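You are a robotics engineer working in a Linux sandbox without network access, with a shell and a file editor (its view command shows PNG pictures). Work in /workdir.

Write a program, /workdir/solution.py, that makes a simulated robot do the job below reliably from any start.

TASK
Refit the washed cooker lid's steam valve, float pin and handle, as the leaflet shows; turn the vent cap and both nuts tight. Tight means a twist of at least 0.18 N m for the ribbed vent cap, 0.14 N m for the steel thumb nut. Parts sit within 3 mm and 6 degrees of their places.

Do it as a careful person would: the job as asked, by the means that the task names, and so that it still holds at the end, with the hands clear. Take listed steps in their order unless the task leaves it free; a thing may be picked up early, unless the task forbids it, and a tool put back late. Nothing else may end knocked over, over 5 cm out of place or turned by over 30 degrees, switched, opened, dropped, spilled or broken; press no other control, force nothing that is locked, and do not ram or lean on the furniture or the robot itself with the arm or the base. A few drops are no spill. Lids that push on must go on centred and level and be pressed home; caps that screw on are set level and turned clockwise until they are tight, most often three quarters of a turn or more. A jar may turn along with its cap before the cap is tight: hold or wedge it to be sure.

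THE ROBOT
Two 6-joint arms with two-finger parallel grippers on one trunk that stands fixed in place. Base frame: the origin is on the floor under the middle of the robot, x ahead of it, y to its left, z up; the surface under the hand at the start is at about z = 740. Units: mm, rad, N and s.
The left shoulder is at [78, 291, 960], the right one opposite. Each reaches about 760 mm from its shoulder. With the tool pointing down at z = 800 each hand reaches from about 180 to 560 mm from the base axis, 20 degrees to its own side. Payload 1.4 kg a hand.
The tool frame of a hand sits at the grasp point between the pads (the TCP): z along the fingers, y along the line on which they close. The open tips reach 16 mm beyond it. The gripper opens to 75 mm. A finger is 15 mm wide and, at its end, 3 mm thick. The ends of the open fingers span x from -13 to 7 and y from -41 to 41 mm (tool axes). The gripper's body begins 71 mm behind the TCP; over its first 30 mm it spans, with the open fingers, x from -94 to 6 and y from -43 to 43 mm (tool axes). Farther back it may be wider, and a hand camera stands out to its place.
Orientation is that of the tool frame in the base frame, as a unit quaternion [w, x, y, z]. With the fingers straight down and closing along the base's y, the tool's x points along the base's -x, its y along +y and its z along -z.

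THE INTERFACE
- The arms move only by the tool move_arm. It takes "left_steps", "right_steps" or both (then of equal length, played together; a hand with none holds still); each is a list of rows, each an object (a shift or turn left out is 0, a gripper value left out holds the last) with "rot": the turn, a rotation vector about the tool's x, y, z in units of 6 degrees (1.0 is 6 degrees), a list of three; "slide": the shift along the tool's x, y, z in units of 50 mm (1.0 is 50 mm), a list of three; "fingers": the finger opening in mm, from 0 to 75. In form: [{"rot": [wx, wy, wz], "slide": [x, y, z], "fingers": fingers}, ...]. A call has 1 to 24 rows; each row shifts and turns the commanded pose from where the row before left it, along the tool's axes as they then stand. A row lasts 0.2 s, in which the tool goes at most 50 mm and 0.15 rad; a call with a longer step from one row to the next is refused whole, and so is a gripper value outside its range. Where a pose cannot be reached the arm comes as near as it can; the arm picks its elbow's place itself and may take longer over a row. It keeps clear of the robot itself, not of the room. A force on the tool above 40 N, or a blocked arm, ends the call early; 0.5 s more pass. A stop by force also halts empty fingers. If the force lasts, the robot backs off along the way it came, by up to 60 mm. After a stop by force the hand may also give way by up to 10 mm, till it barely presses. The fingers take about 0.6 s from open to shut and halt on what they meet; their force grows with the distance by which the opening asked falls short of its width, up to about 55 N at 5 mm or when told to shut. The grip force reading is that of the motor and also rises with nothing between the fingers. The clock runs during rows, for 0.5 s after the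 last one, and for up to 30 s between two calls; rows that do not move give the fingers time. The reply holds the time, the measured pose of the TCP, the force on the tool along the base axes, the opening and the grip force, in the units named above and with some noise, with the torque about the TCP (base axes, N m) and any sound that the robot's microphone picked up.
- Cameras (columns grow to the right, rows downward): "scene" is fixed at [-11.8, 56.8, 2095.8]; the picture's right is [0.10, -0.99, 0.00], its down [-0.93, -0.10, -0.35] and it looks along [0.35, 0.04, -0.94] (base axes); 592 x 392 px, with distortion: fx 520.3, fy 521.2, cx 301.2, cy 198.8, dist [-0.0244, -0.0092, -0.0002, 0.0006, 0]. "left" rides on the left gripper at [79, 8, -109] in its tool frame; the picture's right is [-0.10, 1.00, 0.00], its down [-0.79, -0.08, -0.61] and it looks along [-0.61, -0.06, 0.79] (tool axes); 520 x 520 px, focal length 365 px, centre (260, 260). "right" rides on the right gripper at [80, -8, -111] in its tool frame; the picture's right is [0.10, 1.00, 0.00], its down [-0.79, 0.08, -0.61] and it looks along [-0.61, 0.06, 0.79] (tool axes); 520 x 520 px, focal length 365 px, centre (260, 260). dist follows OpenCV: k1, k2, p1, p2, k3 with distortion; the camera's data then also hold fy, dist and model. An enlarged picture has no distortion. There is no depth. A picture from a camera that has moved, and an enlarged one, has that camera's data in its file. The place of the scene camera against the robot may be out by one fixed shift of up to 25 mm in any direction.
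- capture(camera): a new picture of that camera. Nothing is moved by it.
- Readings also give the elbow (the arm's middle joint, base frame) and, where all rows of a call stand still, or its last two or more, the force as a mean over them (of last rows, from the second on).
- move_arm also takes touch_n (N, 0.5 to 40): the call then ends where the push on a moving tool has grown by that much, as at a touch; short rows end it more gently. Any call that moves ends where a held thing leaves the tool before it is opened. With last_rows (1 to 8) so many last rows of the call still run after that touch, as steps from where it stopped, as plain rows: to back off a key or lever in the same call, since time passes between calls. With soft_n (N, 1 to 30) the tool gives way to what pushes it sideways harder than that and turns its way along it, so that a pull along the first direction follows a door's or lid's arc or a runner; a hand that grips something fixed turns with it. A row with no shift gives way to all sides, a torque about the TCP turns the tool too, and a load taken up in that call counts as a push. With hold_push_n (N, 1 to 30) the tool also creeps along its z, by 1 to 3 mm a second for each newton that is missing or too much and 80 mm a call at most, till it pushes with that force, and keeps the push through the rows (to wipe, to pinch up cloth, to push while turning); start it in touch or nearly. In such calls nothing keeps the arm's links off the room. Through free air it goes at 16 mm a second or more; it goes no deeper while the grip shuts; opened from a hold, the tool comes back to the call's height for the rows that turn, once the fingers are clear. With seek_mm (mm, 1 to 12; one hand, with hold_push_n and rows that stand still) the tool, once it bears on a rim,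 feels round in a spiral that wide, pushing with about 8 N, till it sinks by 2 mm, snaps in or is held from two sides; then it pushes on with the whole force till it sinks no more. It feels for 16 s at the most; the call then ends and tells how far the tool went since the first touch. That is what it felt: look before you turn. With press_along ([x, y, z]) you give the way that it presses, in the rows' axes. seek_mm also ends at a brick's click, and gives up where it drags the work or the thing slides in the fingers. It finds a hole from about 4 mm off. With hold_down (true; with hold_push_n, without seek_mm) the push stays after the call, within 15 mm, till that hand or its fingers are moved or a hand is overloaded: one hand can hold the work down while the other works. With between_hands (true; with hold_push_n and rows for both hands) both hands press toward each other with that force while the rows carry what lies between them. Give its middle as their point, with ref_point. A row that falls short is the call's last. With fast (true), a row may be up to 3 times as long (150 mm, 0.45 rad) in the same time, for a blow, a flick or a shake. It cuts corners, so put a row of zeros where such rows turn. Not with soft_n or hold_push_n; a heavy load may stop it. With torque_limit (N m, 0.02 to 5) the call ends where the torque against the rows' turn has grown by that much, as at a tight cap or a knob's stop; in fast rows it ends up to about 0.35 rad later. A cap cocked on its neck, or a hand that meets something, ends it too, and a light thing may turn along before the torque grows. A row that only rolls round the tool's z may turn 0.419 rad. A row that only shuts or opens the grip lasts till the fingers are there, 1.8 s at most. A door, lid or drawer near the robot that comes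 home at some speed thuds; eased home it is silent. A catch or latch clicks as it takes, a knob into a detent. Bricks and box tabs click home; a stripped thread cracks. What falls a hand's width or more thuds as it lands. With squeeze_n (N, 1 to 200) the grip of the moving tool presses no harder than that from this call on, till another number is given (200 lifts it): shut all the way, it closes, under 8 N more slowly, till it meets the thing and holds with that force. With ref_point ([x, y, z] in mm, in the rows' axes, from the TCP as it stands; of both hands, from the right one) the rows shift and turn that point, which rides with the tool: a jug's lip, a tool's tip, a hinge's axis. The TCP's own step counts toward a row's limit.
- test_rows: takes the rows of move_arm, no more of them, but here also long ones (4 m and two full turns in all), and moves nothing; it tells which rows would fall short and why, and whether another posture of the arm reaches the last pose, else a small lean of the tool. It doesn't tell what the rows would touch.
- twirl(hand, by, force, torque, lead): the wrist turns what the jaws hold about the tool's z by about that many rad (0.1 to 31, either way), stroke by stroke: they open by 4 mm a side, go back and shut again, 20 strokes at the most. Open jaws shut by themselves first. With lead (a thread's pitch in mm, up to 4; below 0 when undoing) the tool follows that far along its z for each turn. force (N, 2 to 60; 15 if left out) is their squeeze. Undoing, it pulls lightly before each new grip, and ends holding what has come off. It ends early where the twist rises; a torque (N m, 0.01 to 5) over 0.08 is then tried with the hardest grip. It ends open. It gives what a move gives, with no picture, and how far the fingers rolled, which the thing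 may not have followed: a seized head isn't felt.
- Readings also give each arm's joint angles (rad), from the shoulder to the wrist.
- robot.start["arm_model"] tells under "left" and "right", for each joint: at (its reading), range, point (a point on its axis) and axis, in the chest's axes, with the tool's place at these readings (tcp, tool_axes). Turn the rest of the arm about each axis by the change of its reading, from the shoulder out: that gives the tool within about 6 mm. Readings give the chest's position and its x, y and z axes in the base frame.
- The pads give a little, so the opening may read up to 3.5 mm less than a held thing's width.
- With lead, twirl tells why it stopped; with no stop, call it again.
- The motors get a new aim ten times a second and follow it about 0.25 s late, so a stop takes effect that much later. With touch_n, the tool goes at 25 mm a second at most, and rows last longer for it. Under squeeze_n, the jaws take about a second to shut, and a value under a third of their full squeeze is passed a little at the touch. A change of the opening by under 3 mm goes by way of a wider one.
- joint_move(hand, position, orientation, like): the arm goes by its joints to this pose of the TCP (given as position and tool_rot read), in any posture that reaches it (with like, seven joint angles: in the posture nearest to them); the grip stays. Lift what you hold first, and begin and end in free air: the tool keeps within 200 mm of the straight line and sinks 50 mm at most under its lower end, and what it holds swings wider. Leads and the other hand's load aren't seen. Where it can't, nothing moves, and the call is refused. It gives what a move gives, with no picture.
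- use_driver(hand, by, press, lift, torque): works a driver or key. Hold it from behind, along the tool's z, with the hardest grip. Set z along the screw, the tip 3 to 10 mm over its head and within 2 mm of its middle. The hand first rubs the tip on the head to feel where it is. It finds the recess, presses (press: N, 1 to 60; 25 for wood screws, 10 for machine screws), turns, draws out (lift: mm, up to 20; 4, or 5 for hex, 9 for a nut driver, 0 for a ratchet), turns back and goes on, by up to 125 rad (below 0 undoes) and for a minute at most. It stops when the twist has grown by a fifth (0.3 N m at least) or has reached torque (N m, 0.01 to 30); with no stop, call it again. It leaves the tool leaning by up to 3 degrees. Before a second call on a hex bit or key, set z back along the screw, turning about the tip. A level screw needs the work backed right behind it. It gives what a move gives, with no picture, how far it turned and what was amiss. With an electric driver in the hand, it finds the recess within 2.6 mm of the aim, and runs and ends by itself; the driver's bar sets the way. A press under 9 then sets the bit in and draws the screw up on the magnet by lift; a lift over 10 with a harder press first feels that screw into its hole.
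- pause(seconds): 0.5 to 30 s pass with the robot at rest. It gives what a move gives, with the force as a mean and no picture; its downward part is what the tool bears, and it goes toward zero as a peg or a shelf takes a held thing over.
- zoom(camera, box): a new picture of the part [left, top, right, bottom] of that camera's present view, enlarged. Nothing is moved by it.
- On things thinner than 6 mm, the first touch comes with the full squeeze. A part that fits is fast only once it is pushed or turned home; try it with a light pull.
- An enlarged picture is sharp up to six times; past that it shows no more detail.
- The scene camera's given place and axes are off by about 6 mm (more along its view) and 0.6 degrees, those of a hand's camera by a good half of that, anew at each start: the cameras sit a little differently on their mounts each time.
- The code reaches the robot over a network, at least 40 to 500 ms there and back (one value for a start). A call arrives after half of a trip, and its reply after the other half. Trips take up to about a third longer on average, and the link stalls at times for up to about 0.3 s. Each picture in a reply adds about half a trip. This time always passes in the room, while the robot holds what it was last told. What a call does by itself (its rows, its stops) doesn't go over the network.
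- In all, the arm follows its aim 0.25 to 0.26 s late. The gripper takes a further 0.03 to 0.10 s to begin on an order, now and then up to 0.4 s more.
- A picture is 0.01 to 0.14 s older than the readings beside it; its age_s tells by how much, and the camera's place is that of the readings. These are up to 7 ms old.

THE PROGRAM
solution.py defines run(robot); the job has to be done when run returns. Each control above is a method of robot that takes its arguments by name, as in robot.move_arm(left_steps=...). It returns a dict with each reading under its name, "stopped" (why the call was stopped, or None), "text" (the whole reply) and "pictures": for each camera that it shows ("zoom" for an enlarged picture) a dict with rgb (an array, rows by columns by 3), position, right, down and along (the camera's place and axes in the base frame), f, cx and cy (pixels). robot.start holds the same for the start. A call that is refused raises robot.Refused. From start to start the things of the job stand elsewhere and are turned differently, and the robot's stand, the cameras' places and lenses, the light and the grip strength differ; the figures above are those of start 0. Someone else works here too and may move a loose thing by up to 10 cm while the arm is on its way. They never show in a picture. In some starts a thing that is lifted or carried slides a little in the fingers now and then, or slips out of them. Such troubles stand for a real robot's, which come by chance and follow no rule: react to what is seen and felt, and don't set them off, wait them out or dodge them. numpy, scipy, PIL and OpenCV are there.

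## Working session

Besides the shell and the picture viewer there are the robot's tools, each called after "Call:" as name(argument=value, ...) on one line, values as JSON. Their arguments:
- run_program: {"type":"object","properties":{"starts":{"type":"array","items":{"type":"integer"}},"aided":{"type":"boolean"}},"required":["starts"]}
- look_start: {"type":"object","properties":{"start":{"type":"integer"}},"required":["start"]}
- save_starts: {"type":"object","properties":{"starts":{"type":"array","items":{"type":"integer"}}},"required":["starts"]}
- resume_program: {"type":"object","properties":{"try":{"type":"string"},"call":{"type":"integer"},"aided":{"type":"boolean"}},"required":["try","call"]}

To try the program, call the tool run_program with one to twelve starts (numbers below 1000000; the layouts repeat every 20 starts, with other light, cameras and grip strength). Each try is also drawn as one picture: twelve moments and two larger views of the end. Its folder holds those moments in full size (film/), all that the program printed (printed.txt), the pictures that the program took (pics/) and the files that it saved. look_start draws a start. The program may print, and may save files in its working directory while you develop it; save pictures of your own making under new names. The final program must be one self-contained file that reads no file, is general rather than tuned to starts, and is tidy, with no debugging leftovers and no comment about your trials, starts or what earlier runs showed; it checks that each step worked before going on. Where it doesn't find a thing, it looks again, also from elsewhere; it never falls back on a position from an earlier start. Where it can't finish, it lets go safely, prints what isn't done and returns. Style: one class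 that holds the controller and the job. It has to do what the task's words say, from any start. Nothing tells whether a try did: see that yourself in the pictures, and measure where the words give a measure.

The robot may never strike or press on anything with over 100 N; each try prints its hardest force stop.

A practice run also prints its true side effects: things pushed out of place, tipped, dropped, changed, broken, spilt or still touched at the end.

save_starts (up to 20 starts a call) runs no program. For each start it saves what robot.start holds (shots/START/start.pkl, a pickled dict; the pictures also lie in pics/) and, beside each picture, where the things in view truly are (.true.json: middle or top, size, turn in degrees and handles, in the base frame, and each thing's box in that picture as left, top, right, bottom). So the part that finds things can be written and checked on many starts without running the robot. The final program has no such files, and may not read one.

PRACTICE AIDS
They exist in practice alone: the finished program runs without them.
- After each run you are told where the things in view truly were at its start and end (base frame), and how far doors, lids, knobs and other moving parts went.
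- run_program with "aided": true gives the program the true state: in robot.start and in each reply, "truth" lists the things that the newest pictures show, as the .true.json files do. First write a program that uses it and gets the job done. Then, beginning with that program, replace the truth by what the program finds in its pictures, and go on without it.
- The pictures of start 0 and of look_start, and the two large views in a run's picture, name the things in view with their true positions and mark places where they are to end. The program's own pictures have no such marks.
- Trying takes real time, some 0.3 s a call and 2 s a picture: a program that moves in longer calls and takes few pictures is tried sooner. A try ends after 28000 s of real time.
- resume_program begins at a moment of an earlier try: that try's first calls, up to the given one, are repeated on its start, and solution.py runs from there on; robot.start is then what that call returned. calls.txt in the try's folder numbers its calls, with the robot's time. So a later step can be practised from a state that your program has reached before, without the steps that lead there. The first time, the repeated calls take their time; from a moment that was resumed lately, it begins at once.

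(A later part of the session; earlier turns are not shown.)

```bash
cd /workdir; cat src/60_hand.py
```

```text
    # Picking up and putting down.

    def log(self, *words):
        pass

    def screens(self, but):
        """The figures that may hide something on the lid."""
        return [(part.shape, part.pose) for part in self.parts if part is not but and self.on_seat(part)]

    @staticmethod
    def align(part, pose, near):
        """The likeness of a part's pose that is nearest to another pose of it."""
        if not part.round:
            poses = pose @ part.likenesses
            return poses[norm(offset(near, poses)[:, :3], axis=1).argmin()]
        if part.shape.ball:
            return frame(near[:3, :3], pose[:3, 3])
        axis = np.cross(near[:3, Z], pose[:3, Z])
        turn = unit(axis) * np.arctan2(norm(axis), near[:3, Z] @ pose[:3, Z])
        return nudge(near, np.r_[turn, pose[:3, 3] - near[:3, 3]])

    def sight(self, arm, part, pose, spread):
        """Where the hand's camera sees a part that should be near this pose."""
        view = self.look(arm, apply(pose, part.middle)[0], part.span + 3 * spread[3])
        fit = self.locate(view, part.shape, [pose], spread, 4, self.screens(part) + [(LID, self.lid)], 4 * spread[3])
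        self.log('  sight', part.name, round(fit.score, 2), offset(pose, self.align(part, fit.pose, pose)) / self.spread(1, 1))
        return self.align(part, self.levelled(fit.pose), pose) if fit.score > 0.55 * part.clarity else None

    def pick(self, part):
        """Takes the part up, and returns the move that it is taken for."""
        for _ in range(3):
            move, planned = self.plan(part), part.pose
            arm = move.arm
            self.log('PLAN', part.name, arm.name, round(move.value, 2), 'final' if move.final else 'relay', move.width, move.gap)
            self.call_on(arm)
            self.travel(arm, self.backed(planned @ move.grasp, 50), move.width + 2 * move.gap)
            part.pose = self.sight(arm, part, planned, self.spread(4, 5))
            if part.pose is None:
                self.lose(part, planned, 'is not where it was')
            if norm(offset(planned, part.pose) / self.spread(7, 7)) < 1:
                break
        self.steer(arm, self.backed(part.pose @ move.grasp, 25), 2, 3, 2)
        part.pose = self.sight(arm, part, part.pose, self.spread(2, 2))
        if part.pose is None:
            self.lose(part, planned, 'is not where it was')
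        self.steer(arm, self.backed(part.pose @ move.grasp, 8), 1.5, 2, 2)
        self.steer(arm, part.pose @ move.grasp, 1.2, 1.2)
        hold = inv(self.tool(arm)) @ part.pose
        self.clamp(arm, part, move.width)
        arm.held, arm.hold, part.pose = part, shift(0, -(hold @ np.r_[part.middle, 1])[Y], 0) @ hold, None
        self.glide(arm, shift(0, 0, 35) @ self.tool(arm))
        self.check_hold(arm)
        return move

    def clamp(self, arm, part, width):
        self.grip(arm, 0, rest=0, squeeze_n=200)
        self.log('  clamp', arm.opening, self.reply[f'{arm.name}_finger_force'])
        if abs(arm.opening + 1 - width) > 4:
            raise Setback(f'the fingers missed the {part.name}')

    def check_hold(self, arm, view=None):
        """Measures how the part sits in the fingers."""
        part = arm.held
        view = view or self.look(arm, apply(self.tool(arm) @ arm.hold, part.middle)[0], part.span)
        inner = Record(**{**vars(view), 'pose': inv(view.tool) @ view.pose, 'mask': None if part.round else view.mask})
        screens = [(finger_screen(arm.opening), np.eye(4))]
        fit = self.locate(inner, part.shape, [arm.hold], self.spread((1.5, 3, 1.5), (2.5, 1.5, 2.5)), 5, screens)
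        if fit.score < 0.7 * part.clarity:
            wider = self.locate(inner, part.shape, [arm.hold], self.spread((3, 15, 3), (6, 1.5, 6)), 30, screens, keep=4)
            fit = wider if wider.score > fit.score + 0.05 else fit
        self.log('  hold', part.name, round(fit.score, 2), offset(arm.hold, self.align(part, fit.pose, arm.hold)) / self.spread(1, 1), fit.pose[:3, 3])
        if fit.score < 0.42 * part.clarity or arm.opening < 4:
            raise Setback(f'the {part.name} is not to be seen in the fingers')
        arm.hold = self.align(part, fit.pose, arm.hold)

    def handiest(self, arm, poses, costs):
        """That one of these poses to which the hand can best bring what it holds."""
        ratings = self.ratings(arm, arm.held, poses @ inv(arm.hold), np.array(arm.opening + 9), -2.5) - costs
        if not np.isfinite(ratings.max()):
            raise Setback(f'the {arm.held.name} sits badly in the fingers')
        return poses[ratings.argmax()]

    def let_go(self, arm):
        """Opens the fingers a little and draws them back and up."""
        arm.held = arm.hold = None
        self.grip(arm, arm.opening + 10)
        self.glide(arm, self.backed(self.tool(arm), 22), rest=0)
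        self.glide(arm, shift(0, 0, 35) @ self.tool(arm), pace=12)

    def set_down(self, arm, poses, costs):
        """Lays the held part down in one of these poses, to be looked for there."""
        self.travel(arm, shift(0, 0, 30) @ self.handiest(arm, poses, costs) @ inv(arm.hold))
        self.check_hold(arm)
        goal = self.handiest(arm, poses, costs) @ inv(arm.hold)
        if norm(offset(self.tool(arm), goal) / self.spread(12, 45)) > 1:
            self.travel(arm, shift(0, 0, 30) @ goal)
        self.steer(arm, shift(0, 0, 7) @ goal, 4, 1.5, 2)
        self.glide(arm, shift(0, 0, -1.5) @ goal, pace=3)
        self.lost_at = goal[:3, 3]
        self.let_go(arm)

    # Seating.

    def misplacement(self, part, pose, lid=None):
        """The turn and shift of a part from its seat."""
        seat = self.align(part, (self.lid if lid is None else lid) @ part.seat, pose)
        return offset(seat, pose)

    def on_seat(self, part):
        """Whether the part is known to sit in its place, or on its thread if it is not tight yet."""
        if part.pose is None:
            return False
        miss = self.misplacement(part, part.pose)
        allowed = part.rest + 2.5 if part.twist and not part.tight else 2.2
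        return norm(miss[:3]) < 5 * DEG and norm(miss[3:5]) < 2.5 and abs(miss[5]) < allowed

    def sight_seat(self, arm, lid):
        """Measures the held part and the lid from one standpoint; returns the lid's pose as seen from there."""
        part = arm.held
        held, seat = apply(self.tool(arm) @ arm.hold, part.middle)[0], (lid @ part.seat)[:3, 3]
        views = [self.look(arm), self.look(arm, (held + seat) / 2, part.span + norm(held - seat))]
        self.check_hold(arm, views[1])
        return self.fit_lid(views, lid, self.screens(part) + [(part.shape, views[1].tool @ arm.hold)])

    def fit_lid(self, views, lid, screens):
        """The lid's pose in a whole view and a close one; the parts on it move with it."""
        spread = self.spread(0.4, 2.5)
        first = self.refine([(views[0], LID)], lid, self.lid, spread, screens)
        fit = self.refine([(view, LID) for view in views], first.pose, self.lid, spread, screens, (6, 4, 3, 2, 2))
        self.log('  lid', round(first.score, 2), round(fit.score, 2), offset(self.lid, fit.pose) / self.spread(1, 1))
        if fit.score < 0.3:
            raise Setback('the lid is not to be made out')
        return fit.pose

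    def insert(self, arm):
        """Steers the held part over its seat by sight and lowers it, anew until it is seen to go in."""
        part, lid = arm.held, self.lid
        attitude = self.handiest(arm, *self.seatings(part))[:3, :3]

        def over(height):
            return shift(0, 0, height) @ lid @ frame(attitude, part.seat[:3, 3]) @ inv(arm.hold)

        self.travel(arm, over(part.top + 22))
        lid = self.sight_seat(arm, lid)
        if self.leeway(arm, over(0)) < -0.03 or self.clearance(over(part.rest)[None], arm.opening, part)[0] < -2.5:
            attitude = self.handiest(arm, *self.seatings(part))[:3, :3]
            self.travel(arm, over(part.top + 22))
        self.steer(arm, over(part.top + 12), 2, 3, 2)
        for _ in range(3):
            for _ in range(3):
                self.steer(arm, over(part.top + 5), 0.7, 2)
                lid = self.sight_seat(arm, lid)
                miss = offset(over(0) @ arm.hold, self.tool(arm) @ arm.hold)
                self.log('  miss', miss / self.spread(1, 1))
                if norm(miss[3:5]) < 1.2 and norm(miss[:3]) < 1.5 * DEG:
                    break
            if part.top > part.mouth:
                self.steer(arm, over(part.mouth + 4), 0.8, 2, 3)
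            self.glide(arm, over(part.mouth - 7), pace=3)
            aside = np.zeros(2)
            for radius in (0, 2.0, 3.2):
                if radius:
                    self.rub(arm, shift(*aside, 0) @ over(part.mouth - 8), radius)
                lid = self.sight_seat(arm, lid)
                seen = self.tool(arm) @ arm.hold
                height = (apply(seen, part.points) - apply(self.align(part, lid @ part.seat, seen), part.points))[:, Z].max()
                self.log('PECK', part.name, radius, round(height - part.mouth, 1), self.misplacement(part, seen, lid) / self.spread(1, 1), self.reply[f'{arm.name}_contact_force'])
                if height < part.mouth - 2.5:
                    self.glide(arm, over(part.rest - 2), pace=4)
                    self.let_go(arm)
                    return
                aside -= 0.6 * np.clip(self.misplacement(part, seen, lid)[3:5], -3, 3)
            self.glide(arm, shift(0, 0, part.top - height + 8) @ self.tool(arm))
        raise Setback(f'the {part.name} will not go in')

    def rub(self, arm, goal, radius):
        """Leads the tool round the goal in a spiral, out to this radius and back."""
        angles = np.arange(47) * 30 * DEG
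        radii = np.interp(angles, (0, 5 * np.pi, 7 * np.pi, angles[-1]), (0.5, radius, radius, 0))
        self.follow(arm, shift(radii * np.cos(angles), radii * np.sin(angles), 0) @ goal)

    def inspect(self, part):
        """Measures a part against the lid, from further standpoints as long as it does not seem seated."""
        arm, seat, earlier = self.worker, self.lid @ part.seat, []
        middle, part.pose = apply(seat, part.middle)[0], None
        for _ in range(3):
            headings, tilts = self.random.uniform((-70, -10), (70, 45), (300, 2)).T * DEG
            poses = self.vantages(arm, middle, 215, headings, tilts)
            costs = np.abs(tilts - 15 * DEG) + 0.5 * norm(offset(self.tool(arm), poses)[:, :3], axis=1)
            for pose in earlier:
                costs += 4 * np.maximum(0.6 - norm(offset(pose, poses)[:, :3], axis=1), 0)
            for shape, at in self.screens(part):
                eyes = apply(inv(at) @ poses @ arm.mount, (0, 0, 0))[:, 0]
                costs += 0.7 * self.hidden(shape, np.repeat(apply(inv(at), middle), len(eyes), axis=0), eyes)
            costs += 100 * ((self.leeway(arm, poses) < 0.05) | (self.clearance(poses, OPEN) < 20))
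            earlier.append(poses[costs.argmin()])
            self.travel(arm, earlier[-1], OPEN)
            views = [self.look(arm), self.look(arm, middle, part.span + 25)]
            lid = self.fit_lid(views, self.lid, self.screens(part) + [(part.shape, seat)])
            seen = lid @ inv(self.lid)
            screens = [(shape, seen @ at) for shape, at in self.screens(part)] + [(LID, lid)]
            guesses = [shift(0, 0, height) @ seen @ seat for height in {0, part.rest, part.mouth}]
            fit = self.locate(views[1], part.shape, guesses, self.spread(4, (1.5, 1.5, 4)), 4, screens, keep=3)
            ray = unit(middle - views[1].pose[:3, 3])
            depth_error = np.clip(self.misplacement(part, fit.pose, lid)[3:5] @ ray[:2] / (ray[:2] @ ray[:2]), -2, 2)
            self.log('INSPECT', part.name, round(fit.score, 2), round(fit.marks), self.misplacement(part, shift(*-depth_error * ray) @ fit.pose, lid) / self.spread(1, 1), round(depth_error, 1))
            if fit.score > 0.55 * part.clarity:
                part.pose = inv(seen) @ shift(*-depth_error * ray) @ fit.pose
            if self.on_seat(part):
                return
        if part.pose is None:
            self.lose(part, seat, 'is not to be seen on the lid')
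        raise Setback(f'the {part.name} is not in its place')

    # Screwing.

    def plan_stroke(self, part):
        """The hand, its grasp and the turns of the part, clockwise, that make the best stroke."""
        headings, options = turns(Z, 180, -180, -7.5), []
        tools = self.lid @ part.seat @ headings @ part.grasps[:, None]
        for arm in self.arms:
            able = np.isfinite(self.ratings(arm, part, tools, part.widths[:, None] + 12)) & (self.leeway(arm, tools) > 0.03)
            runs = np.zeros(able.shape, int)
            for k in range(1, len(headings)):
                runs[:, k] = (runs[:, k - 1] + 1) * able[:, k]
            values = np.where(runs > 4, 1.5 * np.log(runs + 0.1) + part.merits[:, None], -np.inf)
            grasp, last = np.unravel_index(values.argmax(), values.shape)
            options.append((values.max(), arm, grasp, headings[last + 1 - runs[grasp, last]:last + 1]))
        value, arm, grasp, stroke = max(options, key=lambda option: option[0])
        if not np.isfinite(value):
            raise Setback(f'no hand can turn the {part.name}')
        self.log('STROKE', arm.name, len(stroke) * 7.5 - 7.5, 'tilt', round(180 - lean(part.grasps[grasp]) / DEG), inv(part.grasps[grasp])[:3, 3])
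        return arm, part.grasps[grasp], part.widths[grasp], stroke

    def screw(self, part):
        """Turns the cap or a nut stroke by stroke; once it resists, short slow turns try how tight it is."""
        arm, grasp, width, stroke = self.plan_stroke(part)
        half = len(stroke) // 2
        trial = stroke[half] @ turns(Z, 0, -9, -2)
        place = shift(*part.pose[:3, 3])

        def twist():
            return self.reply[f'{arm.name}_moment'][Z]

        self.call_on(arm)
        self.travel(arm, self.backed(place @ stroke[half] @ grasp, 50), width + 13)
        self.follow(arm, self.backed(place @ trial @ grasp, 50), rest=3)
        idle, firm, turned, heading = twist(), 0, 0, half
        self.steer(arm, self.backed(place @ stroke[half] @ grasp, 25), 2, 3, 2)
        place = self.sight_axis(arm, part, place)
        self.steer(arm, self.backed(place @ stroke[half] @ grasp, 8), 1.5, 2, 2)
        while turned < (1.5 * part.turns + 1) * 360:
            path = trial if firm else stroke[heading:]
            self.steer(arm, place @ path[0] @ grasp, 1.2, 1.2, 3)
            self.clamp(arm, part, width)
            options = {'rest': 3} if firm else {'torque_limit': 1.5 * part.twist}
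            stopped = self.follow(arm, shift(0, 0, -1) @ place @ path[1:] @ grasp, **options)
            firm = firm + 1 if stopped or twist() - idle > 1.25 * part.twist else 0
            reached = norm(offset(self.tool(arm), place @ stroke @ grasp)[:, :3], axis=1).argmin()
            turned += max(7.5 * (reached - heading), 30)
            self.log('TURN', part.name, turned, 'firm', firm, bool(stopped), 'twist', round(twist(), 2), round(idle, 2), place[:3, 3] - (self.lid @ part.seat)[:3, 3], self.reply[f'{arm.name}_contact_force'])
            if firm >= (3 if twist() - idle > 2 * part.twist else 5):
                part.tight = True
                self.let_go(arm)
                return
            heading = half if firm else 0
            self.grip(arm, width + 13, rest=0)
            way = np.linspace(reached, heading, abs(reached - heading) + 1).round().astype(int)
            self.follow(arm, shift(0, 0, 1) @ place @ stroke[way] @ grasp, rest=2)
            place = self.sight_axis(arm, part, place)
        raise Setback(f'the {part.name} turns without getting tight')

    def sight_axis(self, arm, part, place):
        """Where the part on its thread is seen to be now."""
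        seen = self.sight(arm, part, place, self.spread(1, 1.5))
        if seen is None:
            raise Setback(f'the {part.name} is not to be seen on its thread')
        return shift(*seen[:3, 3])

    # The job.

    def prepare(self):
        for arm in self.arms[::-1]:
            if not arm.calibrated:
                self.calibrate(arm)
                arm.calibrated = True
        self.centre_on_robot()
        if self.missing():
            self.search()
        left, right = self.parts[-2:]
        if left.pose[Y, 3] < right.pose[Y, 3] and not (self.on_seat(left) or self.on_seat(right)):
            left.pose, right.pose = right.pose, left.pose

    def advance(self, part):
        """Takes the part a step further: onto its seat, to a better place for that, or tight."""
        part.tight = False
        if self.on_seat(part):
            self.screw(part)
        else:
            move = self.pick(part)
            if not move.final:
                return self.set_down(move.arm, move.end.poses, move.end.costs)
            self.insert(move.arm)
        self.inspect(part)

    def recover(self):
        """Frees the working hand after a setback; what it still holds is set down."""
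        arm = self.worker
        part, tool = arm.held, self.tool(arm)
        if part is not None and arm.opening > 4:
            self.glide(arm, shift(0, 0, 35) @ tool)
            attitudes = part.attitudes[::1 if part.round else 5]
            stops = [self.landings(part, attitude, spot) for spot in self.free_spots(part, 2) for attitude in attitudes
                     if not 10 * DEG < lean(attitude) < 45 * DEG]
            poses, costs = (np.concatenate(column) for column in zip(*stops))
            return self.set_down(arm, poses, costs + lean(poses))
        if tool[Z, 3] < PLATE_Z + 80:
            self.let_go(arm)
        if part is not None:
            arm.held, arm.hold, self.lost_at = None, None, tool[:3, 3]
            if norm(tool[:2, 3] - (self.lid @ part.seat)[:2, 3]) < 25:
                self.inspect(part)

    def unfinished(self):
        return [part for part in self.parts if not self.on_seat(part) or part.twist and not part.tight]

    def run(self):
        troubled, setbacks = False, 0
        for _ in range(70):
            try:
                if troubled:
                    troubled = False
                    self.recover()
                self.prepare()
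                if not self.unfinished():
                    break
                self.advance(self.unfinished()[0])
            except (Setback, self.robot.Refused) as trouble:
                print(f'Setback: {trouble}')
                self.log('SETBACK', trouble)
                troubled, setbacks = True, setbacks + 1
                if setbacks > 14:
                    break
        self.stand_down()
        for part in self.unfinished():
            print(f'Not done: the {part.name}')

    def stand_down(self):
        """Lets go of anything still held and takes both hands clear."""
        for step in (self.recover, *[lambda arm=arm: self.park(arm) for arm in self.arms]):
            try:
                step()
            except (Setback, self.robot.Refused) as trouble:
                print(f'Setback: {trouble}')
```

```bash
cd /workdir; cat src/15_things.py src/17_parts.py src/30_see.py
```

```text
# The robot.
SIDE = {'left': 1, 'right': -1}
UPPER_ARM, FOREARM, WRIST_LINK, WRIST_TO_TCP = 264.0, (245.0, 0, 60.0), 74.0, (44.0, 0, 166.33)
JOINT_LOW = np.array([-2.583, -1.536, 0.3, -1.536, 0.035, -2.059])
JOINT_HIGH = np.array([3.019, 2.059, 3.054, 1.536, 3.107, 2.059])
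PARKED = np.array([-0.5, -0.1, 1.9, 1.2, 1.57, 0.0])
OPEN = 75.0
FRICTION_LAG = 0.0045
GEAR_PLAY = np.array([0.0027, 0, 0, 0, 0, 0])
# Cross-sections of a finger: z, x of its front and its back edge, thickness.
FINGER = np.array([(-62, 11, -84, 25), (-35, 10, -51, 14), (-10, 8.6, -26.5, 6), (10.4, 7.6, -10.3, 3.5),
                   (16.2, 6.5, -3.7, 3)])
# Spread of an arm's errors: six joint offsets, then turn and shift of its hand and of its base.
ARM_SPREAD = np.array([0.015, 0.01, 0.01, 0.06, 0.06, 0.06] + [0.005] * 3 + [1.5] * 3 + [0.01] * 3 + [20.0] * 3)

# The lid, measured from the middle of its plate's top, and the levels under it.
PLATE_Z, BOARD_Z, TABLE_Z = 777.5, 752.0, 740.0
NECK, GUIDE, STUDS = (40, 35), (40, -55), ((-40, 72), (-40, -72))
PLATE, MAT = np.array([85, 110]), np.array([102, 126])
BOARD, HOLDERS = ((-105, -250), (195, 510)), ((-66, 428, 14), (-69, 373, 7))


def finger_figure(opening):
    edges = [([(7.44, 1.38, 15), (8.77, 6.34, -15.7), (10.6, 21.4, -55)], 1), ([(6, 0.2, 16.4), (6, 1.3, 16.4)], 3),
             ([(-3.7, 0, 15), (-10.3, 0, 10.4), (-26.5, 0.42, -10), (-51.2, 2.4, -35)], 1)]
    return figure(lines=[(np.add(line, (0, opening / 2, 0)) * (1, side, 1), weight)
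                         for line, weight in edges for side in (1, -1)])


def finger_screen(opening):
    """The fingers, as boxes that hide what lies behind them."""
    return figure(blocks=[block((back, side * (opening / 2 + 0.5), near), (front, side * (opening / 2 + thick), far))
                          for (near, front, back, thick), far in zip(FINGER, FINGER[1:, 0]) for side in (1, -1)])


def lid_figure():
    neck = [(17.4, 0, 0, 0), (20.85, 0, 1, 1), (20.85, 8, 0, 0), (21.15, 9, 0, 1), (21.15, 15, 0, 0), (19.75, 16, 0.5, 0),
            (18.4, 16, 0.5, 0), (17.4, 15, 0.5, 0)]
    guide = [(5, 0, 0, 0), (9.46, 0, 0.7, 1), (9.46, 13, 1, 0), (6.4, 13, 1, 0), (5.2, 11.8, 1, 0)]
    stud = [(0, 0, 0, 0), (2.98, 0, 0.5, 1), (2.98, 16.5, 0, 1), (2, 18, 1, 0), (0, 18, 0, 0)]
    rim = np.vstack([arc(45.1 * x, 70.1 * y, -0.1, 31.6, k * np.pi / 2, (k + 1) * np.pi / 2, 6)
                     for k, (x, y) in enumerate([(1, 1), (-1, 1), (-1, -1), (1, -1)])])
    return figure([(*NECK, neck), (*GUIDE, guide)] + [(*place, stud) for place in STUDS],
                  [(np.vstack([rim, rim[:1]]), 1), (arc(*NECK, 0, 6), 1)])


LID = lid_figure()


PADS = np.array([(-2, 0, 0), (-1, 0, 4), (0, 0, 8), (1, 0, 11), (3, 0, 12.5), (-1, 0, 12.5), (4, 0, 14)])
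STANDING = np.vstack([np.eye(4)[None], turns(Z, 0, 360, 60) @ spin(Y, 22 * DEG)])
TOPPLED = np.vstack([turns(Z, 0, 360, 22.5) @ spin(Y, np.pi / 2), spin(Y, np.pi)[None]])


def handle_figure():
    eye = [(3.95, 0, 0.5, 0), (11.92, 0, 1, 1), (11.92, 6.35, 1, 0), (3.95, 6.35, 2, 0)]
    blocks = [block((-39.8, -8.75, 28.1), (39.8, 8.75, 39.8), 3.9)]
    for end in (1, -1):
        blocks += [block((30.1 * end, -8.95, 0), (39.9 * end, 8.95, 36), 2.4),
                   block((31 * end, -8.95, 0), (66 * end, 8.95, 5.9), 1.2)]
    return figure([(x, 0, eye) for x in (72, -72)], blocks=blocks)


def gripper_points(opening):
    """Points on the hand's surface in the tool frame, each with the berth that it needs."""
    points = []
    for z in (16.2, 13, 10.4, 6, 1, -4, -10, -18, -26, -35, -48, -62):
        front, back, thick = (np.interp(z, FINGER[:, 0], column) for column in FINGER.T[1:])
        points += [(x, side * (opening / 2 + y), z, (16.2 - z) / 13) for x in np.linspace(front, back, 3)
                   for y in (0, thick) for side in (1, -1)]
    points += [(x, y, z, 8) for x in (-94, -60, -26, 6) for y in (-45, -15, 15, 45) for z in (-71, -101)]
    points += [(85, 0, -117, 20), (50, 0, -124, 15), (-44, 0, -166, 55), (-44, 0, -230, 55)]
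    return np.array(points)


def grasps(places, tilts, width, merit=0.0, pads=PADS):
    """Ways to hold a part at these frames, closing along their y: the tool's poses, widths and merits."""
    place, pad, tilt = grid(range(len(places)), range(len(pads)), np.multiply(tilts, DEG))
    poses = np.array(places)[place] @ spin(Y, np.pi - tilt) @ shift(*-pads[pad].T)
    merits = merit - (pads[pad, Z] / 14) ** 2 - np.minimum(np.abs(tilt - 18 * DEG), 0.7)
    return poses, np.full(len(poses), width), merits


def make_part(name, colour, shape, solids, ways, seat, mouth, **extras):
    """A part of the lid.

    Its likenesses are the turns that leave it alike, its attitudes the ways it may lie, its leans the
    slants from which it rights itself, its clarity the usual score of its fits.
    Heights over its seat: at top it is clear of the lid, at mouth it
    enters, and to rest the hand brings it. twist is the torque that makes it tight, after about so many turns.
    """
    poses, widths, merits = (np.concatenate(column) for column in zip(*ways))
    part = Record(name=name, kind=name.split()[-1], colour=colour, shape=shape, solids=solids, points=hull_points(solids), grasps=poses,
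                  widths=widths, merits=merits, seat=seat, top=mouth, mouth=mouth, rest=0.0, twist=0.0, round=True,
                  likenesses=turns(Z, -180, 180, 15), leans=np.eye(4)[None], slants=np.eye(4)[None], clarity=0.8, pose=None, tight=False)
    vars(part).update(extras)
    part.middle = (part.points.min(axis=0) + part.points.max(axis=0)) / 2
    part.radius = norm(part.points - part.middle, axis=1).max()
    part.span = 2.4 * part.radius + 18
    return part


def turned_part(name, colour, profile, solids, grip, seat, mouth, **extras):
    """A round part. It is held by its flanks at the height grip, or by its ends where it lies on its side."""
    radius, height = np.max(profile, axis=0)[:2]
    ways = [grasps([shift(0, 0, grip)], np.r_[-170:-60:10, -60:60:5, 60:181:10], 2 * radius),
            grasps(shift(0, 0, max(grip, height - 5) + np.array([2, 4, 6])), range(30, 65, 5), 2 * radius, -1.5, PADS[-1:]),
            grasps(shift(0, 0, height / 2) @ turns(X, -90, 180, 180), [0], height, -0.5)]
    return make_part(name, colour, figure([(0, 0, profile)]), solids, ways, shift(*seat), mouth,
                     **{'attitudes': np.vstack([STANDING, TOPPLED]), 'leans': turns(Y, -18, 19, 18), **extras})


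def handle_part():
    """The handle. It is held by its bar: across it, or from above and below where it lies on its side."""
    shape = handle_figure()
    solids = shape.blocks + [drum(x, 0, 12, 0, 6.2) for x in (-72, 72)]
    ways = [grasps([shift(x, 0, 34.5)], range(-45, 60, 5), 18, -abs(x) / 50) for x in (-18, 0, 18)]
    ways += [grasps(shift(0, 0, 34) @ spin(X, np.array([cant, -cant]) * DEG), range(-30, 50, 10), 18.5, -0.5 - cant / 60,
                    PADS[1:4]) for cant in (15, 25, 35, 45)]
    ways.append(grasps(shift(0, 0, 34) @ turns(X, -90, 180, 180), range(-30, 50, 15), 12))
    attitudes = np.vstack([turns(Z, 0, 180, 6), turns(Z, 0, 360, 6) @ spin(X, 94 * DEG)])
    return make_part('handle', 'black', shape, solids, ways, shift(-40, 0, 0) @ spin(Z, np.pi / 2), 18, round=False,
                     likenesses=turns(Z, 0, 360, 180), attitudes=attitudes, leans=turns(X, -18, 19, 18))


def part_list():
    """The parts in the leaflet's order."""
    upright = np.eye(4)[None]
    ring = turned_part('sealing ring', 'red',
                       [(21.8, 1, 0, 0), (22.8, 0, 0, 0), (27.5, 0, 1, 1), (27.5, 8, 1, 0), (22.8, 8, 0.7, 0),
                        (21.8, 7, 0.7, 0), (21.8, 1, 0.5, 0)],
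                       [drum(0, 0, 27.5, 0, 8)], 5.5, (*NECK, 0), 16, attitudes=STANDING, leans=upright, slants=turns(Y, -5, 6, 5))
    body = turned_part('valve body', 'steel',
                       [(0, 0, 0, 0), (15.8, 0, 0.5, 0.5), (16.9, 1.2, 0.5, 1), (16.9, 28, 1, 0), (14.8, 28, 1, 0),
                        (14.8, 3, 0, 0), (8.55, 3, 0, 0.5), (8.55, 25.5, 1, 0), (6.3, 25.5, 0.5, 0), (4.4, 23.8, 0.7, 0),
                        (4.4, 3, 0, 0), (0, 3, 0, 0)],
                       [drum(0, 0, 17, 0, 28)], 23, (*NECK, 0), 16)
    ball = make_part('valve ball', 'steel', figure(ball=8.0), [drum(0, 0, 8, -8, 8)], [grasps(upright, [18], 16)],
                     shift(*NECK, 30), 10, rest=5.0, clarity=0.58, attitudes=upright,
                     likenesses=(turns(Z, -180, 180, 15)[:, None] @ turns(Y, -35, 35, 5)).reshape(-1, 4, 4))
    cap = turned_part('vent cap', 'black',
                      [(0, 34, 0, 0), (22.5, 34, 0, 0), (22.5, 0, 1, 0), (25.8, 0, 1, 1), (25.8, 35, 0, 0),
                       (25.2, 37.6, 0.7, 1), (23.7, 39, 1, 0), (0, 39, 0, 0)],
                      [drum(0, 0, 26, 0, 39)], 26, (*NECK, 8), 8, top=30, rest=3.3, twist=0.18, turns=2)
    pin = turned_part('float pin', 'red',
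                      [(0, 0, 0, 0), (3.3, 0, 0.5, 1), (4.4, 1.2, 0.5, 1), (4.4, 12.25, 0, 0), (7.9, 12.25, 1, 1),
                       (7.9, 21.7, 0.7, 1), (6.2, 23.2, 0.7, 0), (0, 23.2, 0, 0)],
                      [drum(0, 0, 4.5, 0, 12), drum(0, 0, 8, 12, 23)], 18, (*GUIDE, 0.8), 12.2, leans=upright)
    nuts = [turned_part(f'{which} nut', 'steel',
                        [(3.25, 0, 0.5, 0), (6.98, 0, 1, 1), (6.98, 5.1, 0, 0), (10.86, 5.1, 1, 1), (10.86, 15, 1, 0),
                         (3.25, 15, 2, 0)],
                        [drum(0, 0, 7, 0, 5.1), drum(0, 0, 10.8, 5.1, 15)], 10.5, (*place, 6.3), 11.7,
                        rest=7.0, twist=0.14, turns=6.5)
            for which, place in zip(('left', 'right'), STUDS)]
    return [ring, body, ball, cap, pin, handle_part(), *nuts]


    # Pictures, and fitting figures to their edges.

    @staticmethod
    def camera_pose(picture):
        return frame(np.array([picture['right'], picture['down'], picture['along']]).T, picture['position'])

    def look(self, arm, point=None, span=0.0):
        """A picture from the hand: its whole view, or span mm round a point, enlarged."""
        eye, lens = arm.eye_error @ arm.mount, arm.lens
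        tool = self.tool(arm)
        if point is None:
            picture = self.robot.capture(camera=arm.name)['pictures'][arm.name]
        else:
            spot = apply(inv(tool @ eye), point)[0]
            half = float(np.clip(lens.f * span / 2 / max(spot[Z], 1), lens.size / 12, lens.size / 2))
            u, v = np.clip(lens.centre + lens.f * spot[:2] / max(spot[Z], 1), half, lens.size - half).tolist()
            picture = self.robot.zoom(camera=arm.name, box=[u - half, v - half, u + half, v + half])['pictures']['zoom']
        view = Record(rgb=picture['rgb'], f=picture['f'], centre=np.array([picture['cx'], picture['cy']]) - 0.5,
                      pose=tool @ eye, tool=tool, joints=arm.joints, opening=arm.opening, maps={})
        view.mask = self.gripper_mask(view)
        return view

    @staticmethod
    def pixels(view, points):
        seen = apply(inv(view.pose), points)
        return view.centre + view.f * seen[:, :2] / np.maximum(seen[:, 2:], 1)

    def gripper_mask(self, view):
        """The part of the picture that the gripper covers."""
        mask = np.zeros(view.rgb.shape[:2], np.uint8)
        hulls = [[(x, y, z) for x in (-96, 8) for y in (-62, 62) for z in (-66, -100)]]
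        for side in (1, -1):
            rings = [[(x, side * (view.opening / 2 + y), z) for x in (front, back) for y in (-0.7, thick)]
                     for z, front, back, thick in FINGER]
            hulls += [lower + upper for lower, upper in zip(rings, rings[1:])]
        for hull in hulls:
            corners = np.clip(self.pixels(view, apply(view.tool, hull)), -2e4, 2e4).astype(np.int32)
            cv2.fillConvexPoly(mask, cv2.convexHull(corners), 1)
        return cv2.dilate(mask, np.ones((7, 7), np.uint8)) > 0

    @staticmethod
    def hidden(shape, points, eye):
        """Which points the figure hides from the eye; all in the figure's frame."""
        rays, covered = unit(eye - points) + 1e-12, np.zeros(len(points), bool)

        def passage(low, high):
            a, b = (low - points) / rays, (high - points) / rays
            return np.maximum(np.minimum(a, b).max(axis=1), 0), np.maximum(a, b).min(axis=1)

        for box in shape.blocks:
            core = box.half - 0.3 * box.bevel - 0.2
            enter, leave = passage(box.pose[:3, 3] - core, box.pose[:3, 3] + core)
            covered |= leave > enter
        if shape.ball:
            nearest = -(points * rays).sum(axis=1)
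            covered |= (nearest > 0) & (norm(points + nearest[:, None] * rays, axis=1) < shape.ball - 0.2)
        for lathe in shape.lathes:
            radius, top = lathe.profile[:, :2].max(axis=0)
            enter, leave = passage(lathe.origin + (-radius, -radius, lathe.floor), lathe.origin + (radius, radius, top))
            i = np.flatnonzero((leave > enter) & ~covered)
            way = enter[i, None] + (leave - enter)[i, None] * np.linspace(0, 1, 40)
            probes = points[i, None] + way[..., None] * rays[i, None] - lathe.origin
            row = np.clip((probes[..., Z] - lathe.floor) * 10 + 0.5, 0, lathe.section.shape[0] - 1)
            column = np.minimum(np.hypot(probes[..., X], probes[..., Y]) * 10 + 0.5, lathe.section.shape[1] - 1)
            covered[i] = lathe.section[row.astype(int), column.astype(int)].any(axis=1)
        return covered

    @staticmethod
    def contours(shape, eye):
        """The figure's weighted edge lines, with its silhouette as the eye sees it."""
        lines = list(shape.lines)
        if shape.ball:
            ray, ratio = unit(eye), shape.ball / norm(eye)
            across = unit(np.cross(ray, (0.3, 0.1, 1)))
            circle = arc(0, 0, shape.ball * ratio, shape.ball * np.sqrt(1 - ratio ** 2))
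            lines.append((circle @ np.array([across, np.cross(ray, across), ray]), 1))
        for box in shape.blocks:
            middles = box.pose[:3, 3] + BOX_EDGES * (box.half - box.bevel)
            runs = 1 - np.abs(BOX_EDGES)
            normals = unit(np.cross(runs, eye - middles))
            normals *= np.sign((normals * BOX_EDGES).sum(axis=1, keepdims=True))
            ends = middles + box.bevel * normals + np.multiply.outer((-1, 1), runs * (box.half - box.bevel))
            lines += zip(ends.swapaxes(0, 1), (normals * BOX_EDGES >= 0).all(axis=1))
        for lathe in shape.lathes:
            x, y, z = eye - lathe.origin
            for (r0, z0, _, weight), (r1, z1, _, _) in zip(lathe.profile, lathe.profile[1:]):
                if weight:
                    cosine = (r0 + (r1 - r0) / (z1 - z0) * (z - z0)) / max(np.hypot(x, y), 1e-6)
                    for a in np.arctan2(y, x) + np.arccos(np.clip(cosine, -1, 1)) * np.array([1, -1]):
                        flank = [(r * np.cos(a), r * np.sin(a), height) for r, height in ((r0, z0), (r1, z1))]
                        lines.append((lathe.origin + flank, weight * (abs(cosine) < 1)))
        return lines

    def edge_marks(self, view, shape, pose, gap=5, screens=()):
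        """Visible edge points about gap pixels apart: their places, pixels, normals and weights.

        Points that fall together in the picture share their weight.
        """
        eye = apply(inv(pose), view.pose[:3, 3])[0]
        stride = gap * norm(eye) / view.f
        marks = []
        for line, weight in self.contours(shape, eye):
            if not weight:
                continue
            pieces = np.diff(line, axis=0)
            way = np.r_[0, np.cumsum(norm(pieces, axis=1))]
            count = max(1, round(way[-1] / stride))
            at = (np.arange(count) + 0.5) * way[-1] / count
            i = np.searchsorted(way, at) - 1
            along = unit(pieces[i])
            marks.append(np.column_stack([line[i] + along * (at - way[i])[:, None], along, np.full(count, weight)]))
        marks = np.vstack(marks)
        places = apply(pose, marks[:, :3])
        spots = self.pixels(view, places)
        i = np.flatnonzero(((spots > 3) & (spots < len(view.rgb) - 4)).all(axis=1))
        if view.mask is not None:
            i = i[~view.mask[spots[i, 1].astype(int), spots[i, 0].astype(int)]]
        for screen, at in ((shape, pose), *screens):
            i = i[~self.hidden(screen, apply(inv(at), places[i]), apply(inv(at), view.pose[:3, 3])[0])]
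        runs = self.pixels(view, places[i] + 0.1 * stride * marks[i, 3:6] @ pose[:3, :3].T) - spots[i]
        crowding = np.exp(-3.5 * cdist(spots[i], spots[i], 'sqeuclidean') / gap ** 2).sum(axis=1)
        return places[i], spots[i], unit(runs)[:, ::-1] * (1, -1), marks[i, 6] / crowding

    @staticmethod
    def gradients(view, scale):
        """The picture's colour gradients and edge directions, shrunk by scale."""
        if scale not in view.maps:
            size = len(view.rgb) // scale
            image = np.log(view.rgb[:size * scale, :size * scale].astype(np.float32) + 25)
            image = cv2.GaussianBlur(cv2.resize(image, (size, size), interpolation=cv2.INTER_AREA), (0, 0), 1)
            dx, dy = cv2.Scharr(image, -1, 1, 0, scale=1 / 32), cv2.Scharr(image, -1, 0, 1, scale=1 / 32)
            xx, yy, xy = (dx * dx).mean(axis=2), (dy * dy).mean(axis=2), (dx * dy).mean(axis=2)
            noise = max(0.012 ** 2, 9 * float(np.median(xx + yy)))
            directions = np.dstack([xx - yy, 2 * xy]) / (xx + yy + noise)[..., None]
            view.maps[scale] = Record(dx=dx, dy=dy, noise=noise, directions=directions)
        return view.maps[scale]

    def scan(self, view, shape, pose, reach, scale, screens=()):
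        """Slides the outline over the picture by up to reach pixels. Returns the best matches with their poses."""
        places, spots, normals, weights = self.edge_marks(view, shape, pose, 3 * scale, screens)
        if len(weights) < 6:
            return [(-1.0, pose)]
        n = int(np.ceil(reach / scale))
        directions = np.pad(self.gradients(view, scale).directions, ((n + 1, n + 1), (n + 1, n + 1), (0, 0)))
        votes = np.column_stack([normals[:, 0] ** 2 - normals[:, 1] ** 2, 2 * normals[:, 0] * normals[:, 1]])
        votes = (votes * weights[:, None] / (weights.sum() + 3)).astype(np.float32)
        away = np.linspace(-1, 1, 2 * n + 1, dtype=np.float32) ** 2
        match = -0.05 * (away + away[:, None])
        for (x, y), vote in zip(np.round((spots + 0.5) / scale + 0.5).astype(int), votes):
            match += directions[y:y + 2 * n + 1, x:x + 2 * n + 1] @ vote
        peaks = np.argwhere(match == cv2.dilate(match, np.ones((5, 5), np.uint8)))
        stride = scale * apply(inv(view.pose), places)[:, Z].mean() / view.f
        return [(match[y, x], shift(*view.pose[:3, :2] @ (x - n, y - n) * stride) @ pose)
                for y, x in peaks[np.argsort(-match[tuple(peaks.T)])[:5 if shape.ball else 1]]]

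    def nearest_edges(self, view, spots, normals, reach):
        """For each mark, the pixels along its normal to the likeliest edge, and how clear that edge is."""
        scale = max(1, int(reach / 6))
        maps = self.gradients(view, scale)
        way = np.arange(-reach - scale, reach + scale + 0.01, 0.5 * scale)
        dx = dy = 0
        for aside in (-1.2 * scale, 0, 1.2 * scale):
            probes = (spots + aside * normals[:, ::-1] * (1, -1))[:, None] + way[:, None] * normals[:, None]
            probes = ((probes + 0.5) / scale - 0.5).astype(np.float32)
            dx = dx + cv2.remap(maps.dx, probes, None, cv2.INTER_LINEAR, borderMode=cv2.BORDER_REPLICATE) / 3
            dy = dy + cv2.remap(maps.dy, probes, None, cv2.INTER_LINEAR, borderMode=cv2.BORDER_REPLICATE) / 3
        across = ((dx * normals[:, None, :1] + dy * normals[:, None, 1:]) ** 2).mean(axis=2)
        along = (dx * dx + dy * dy).mean(axis=2) - across
        strength = np.sqrt(across)
        before, here, after = strength[:, :-2], strength[:, 1:-1], strength[:, 2:]
        at = way[1:-1] + 0.25 * scale * (before - after) / np.minimum(before - 2 * here + after, -1e-9)
        clear = (np.maximum(across - 3 * along, 0) / (across + maps.noise / 2))[:, 1:-1]
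        clear *= (here > before) & (here >= after)
        rank = clear * (1 + here / (here.max(axis=1, keepdims=True) + 1e-9)) * np.exp(-0.5 * (at / (0.6 * reach)) ** 2)
        best = np.arange(len(spots)), rank.argmax(axis=1)
        return np.clip(at[best], -2 * reach, 2 * reach), clear[best]

    def refine(self, sights, pose, guess, spread, screens=(), reaches=(12, 8, 5, 3, 2, 2)):
        """Draws a pose onto the edges in (view, figure) pairs, held by a guess with that spread.

        The fit's score is the share of the outline that lies on edges; its evidence also grows with the outline.
        """
        prior = np.diag(1 / np.square(spread))
        for reach in reaches:
            rows = []
            for view, shape in sights:
                places, spots, normals, weights = self.edge_marks(view, shape, pose, 5, screens)
                if len(weights) > 2:
                    seen = apply(inv(view.pose), places)
                    pull = np.column_stack([normals, -(normals * seen[:, :2]).sum(axis=1) / seen[:, Z]])
                    pull = pull * view.f / seen[:, 2:] @ view.pose[:3, :3].T
                    rows.append(np.column_stack([np.cross(places - pose[:3, 3], pull), pull, weights,
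                                                 *self.nearest_edges(view, spots, normals, reach)]))
            if not rows:
                return Record(pose=pose, score=0.0, marks=0.0, evidence=-np.inf, certainty=prior)
            rows = np.vstack(rows)
            slopes, (weights, misses, clear) = rows[:, :6], rows[:, 6:].T
            astray, step = offset(guess, pose), np.zeros(6)
            for width in (0.8, 0.5, 0.35, 0.35):
                trust = weights * clear / (1 + ((misses - slopes @ step) / (width * reach)) ** 2) ** 2 / reach ** 2
                certainty = (slopes * trust[:, None]).T @ slopes + prior
                step = np.linalg.solve(certainty, slopes.T @ (trust * misses) - prior @ astray)
            pose = nudge(pose, step)
        hits = weights * clear * np.exp(-0.5 * ((misses - slopes @ step) / 1.2) ** 2)
        return Record(pose=pose, score=hits.sum() / (weights.sum() + 3), marks=weights.sum(),
                      evidence=(hits - 0.35 * weights).sum(), certainty=certainty)

    def locate(self, view, shape, guesses, spread, tries=1, screens=(), reach=None, keep=2):
        """The best fit of a figure near any of the guessed poses, each also tried turned at random."""
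        found = []
        for guess in guesses:
            ray = guess[:3, 3] - view.pose[:3, 3]
            pixels = (reach or 2.5 * max(spread[3:])) * view.f * norm(ray) / (ray @ view.pose[:3, Z]) ** 2
            scale = int(np.clip(pixels / 25, 2, 5))
            for k in range(tries):
                step = self.random.normal(size=6) * spread * (k > 0)
                step[3:] = unit(ray) * (unit(ray) @ step[3:])
                found += [(*match, guess) for match in self.scan(view, shape, nudge(guess, step), min(pixels, 260), scale, screens)]
        found.sort(key=lambda match: -match[0])
        fits = [self.refine([(view, shape)], pose, guess, spread, screens) for _, pose, guess in found[:20 if shape.ball else keep]]
        return max(fits, key=lambda fit: fit.evidence)

    @staticmethod
    def spread(degrees, mm):
        return np.r_[np.broadcast_to(degrees, 3) * DEG, np.broadcast_to(mm, 3)]
```

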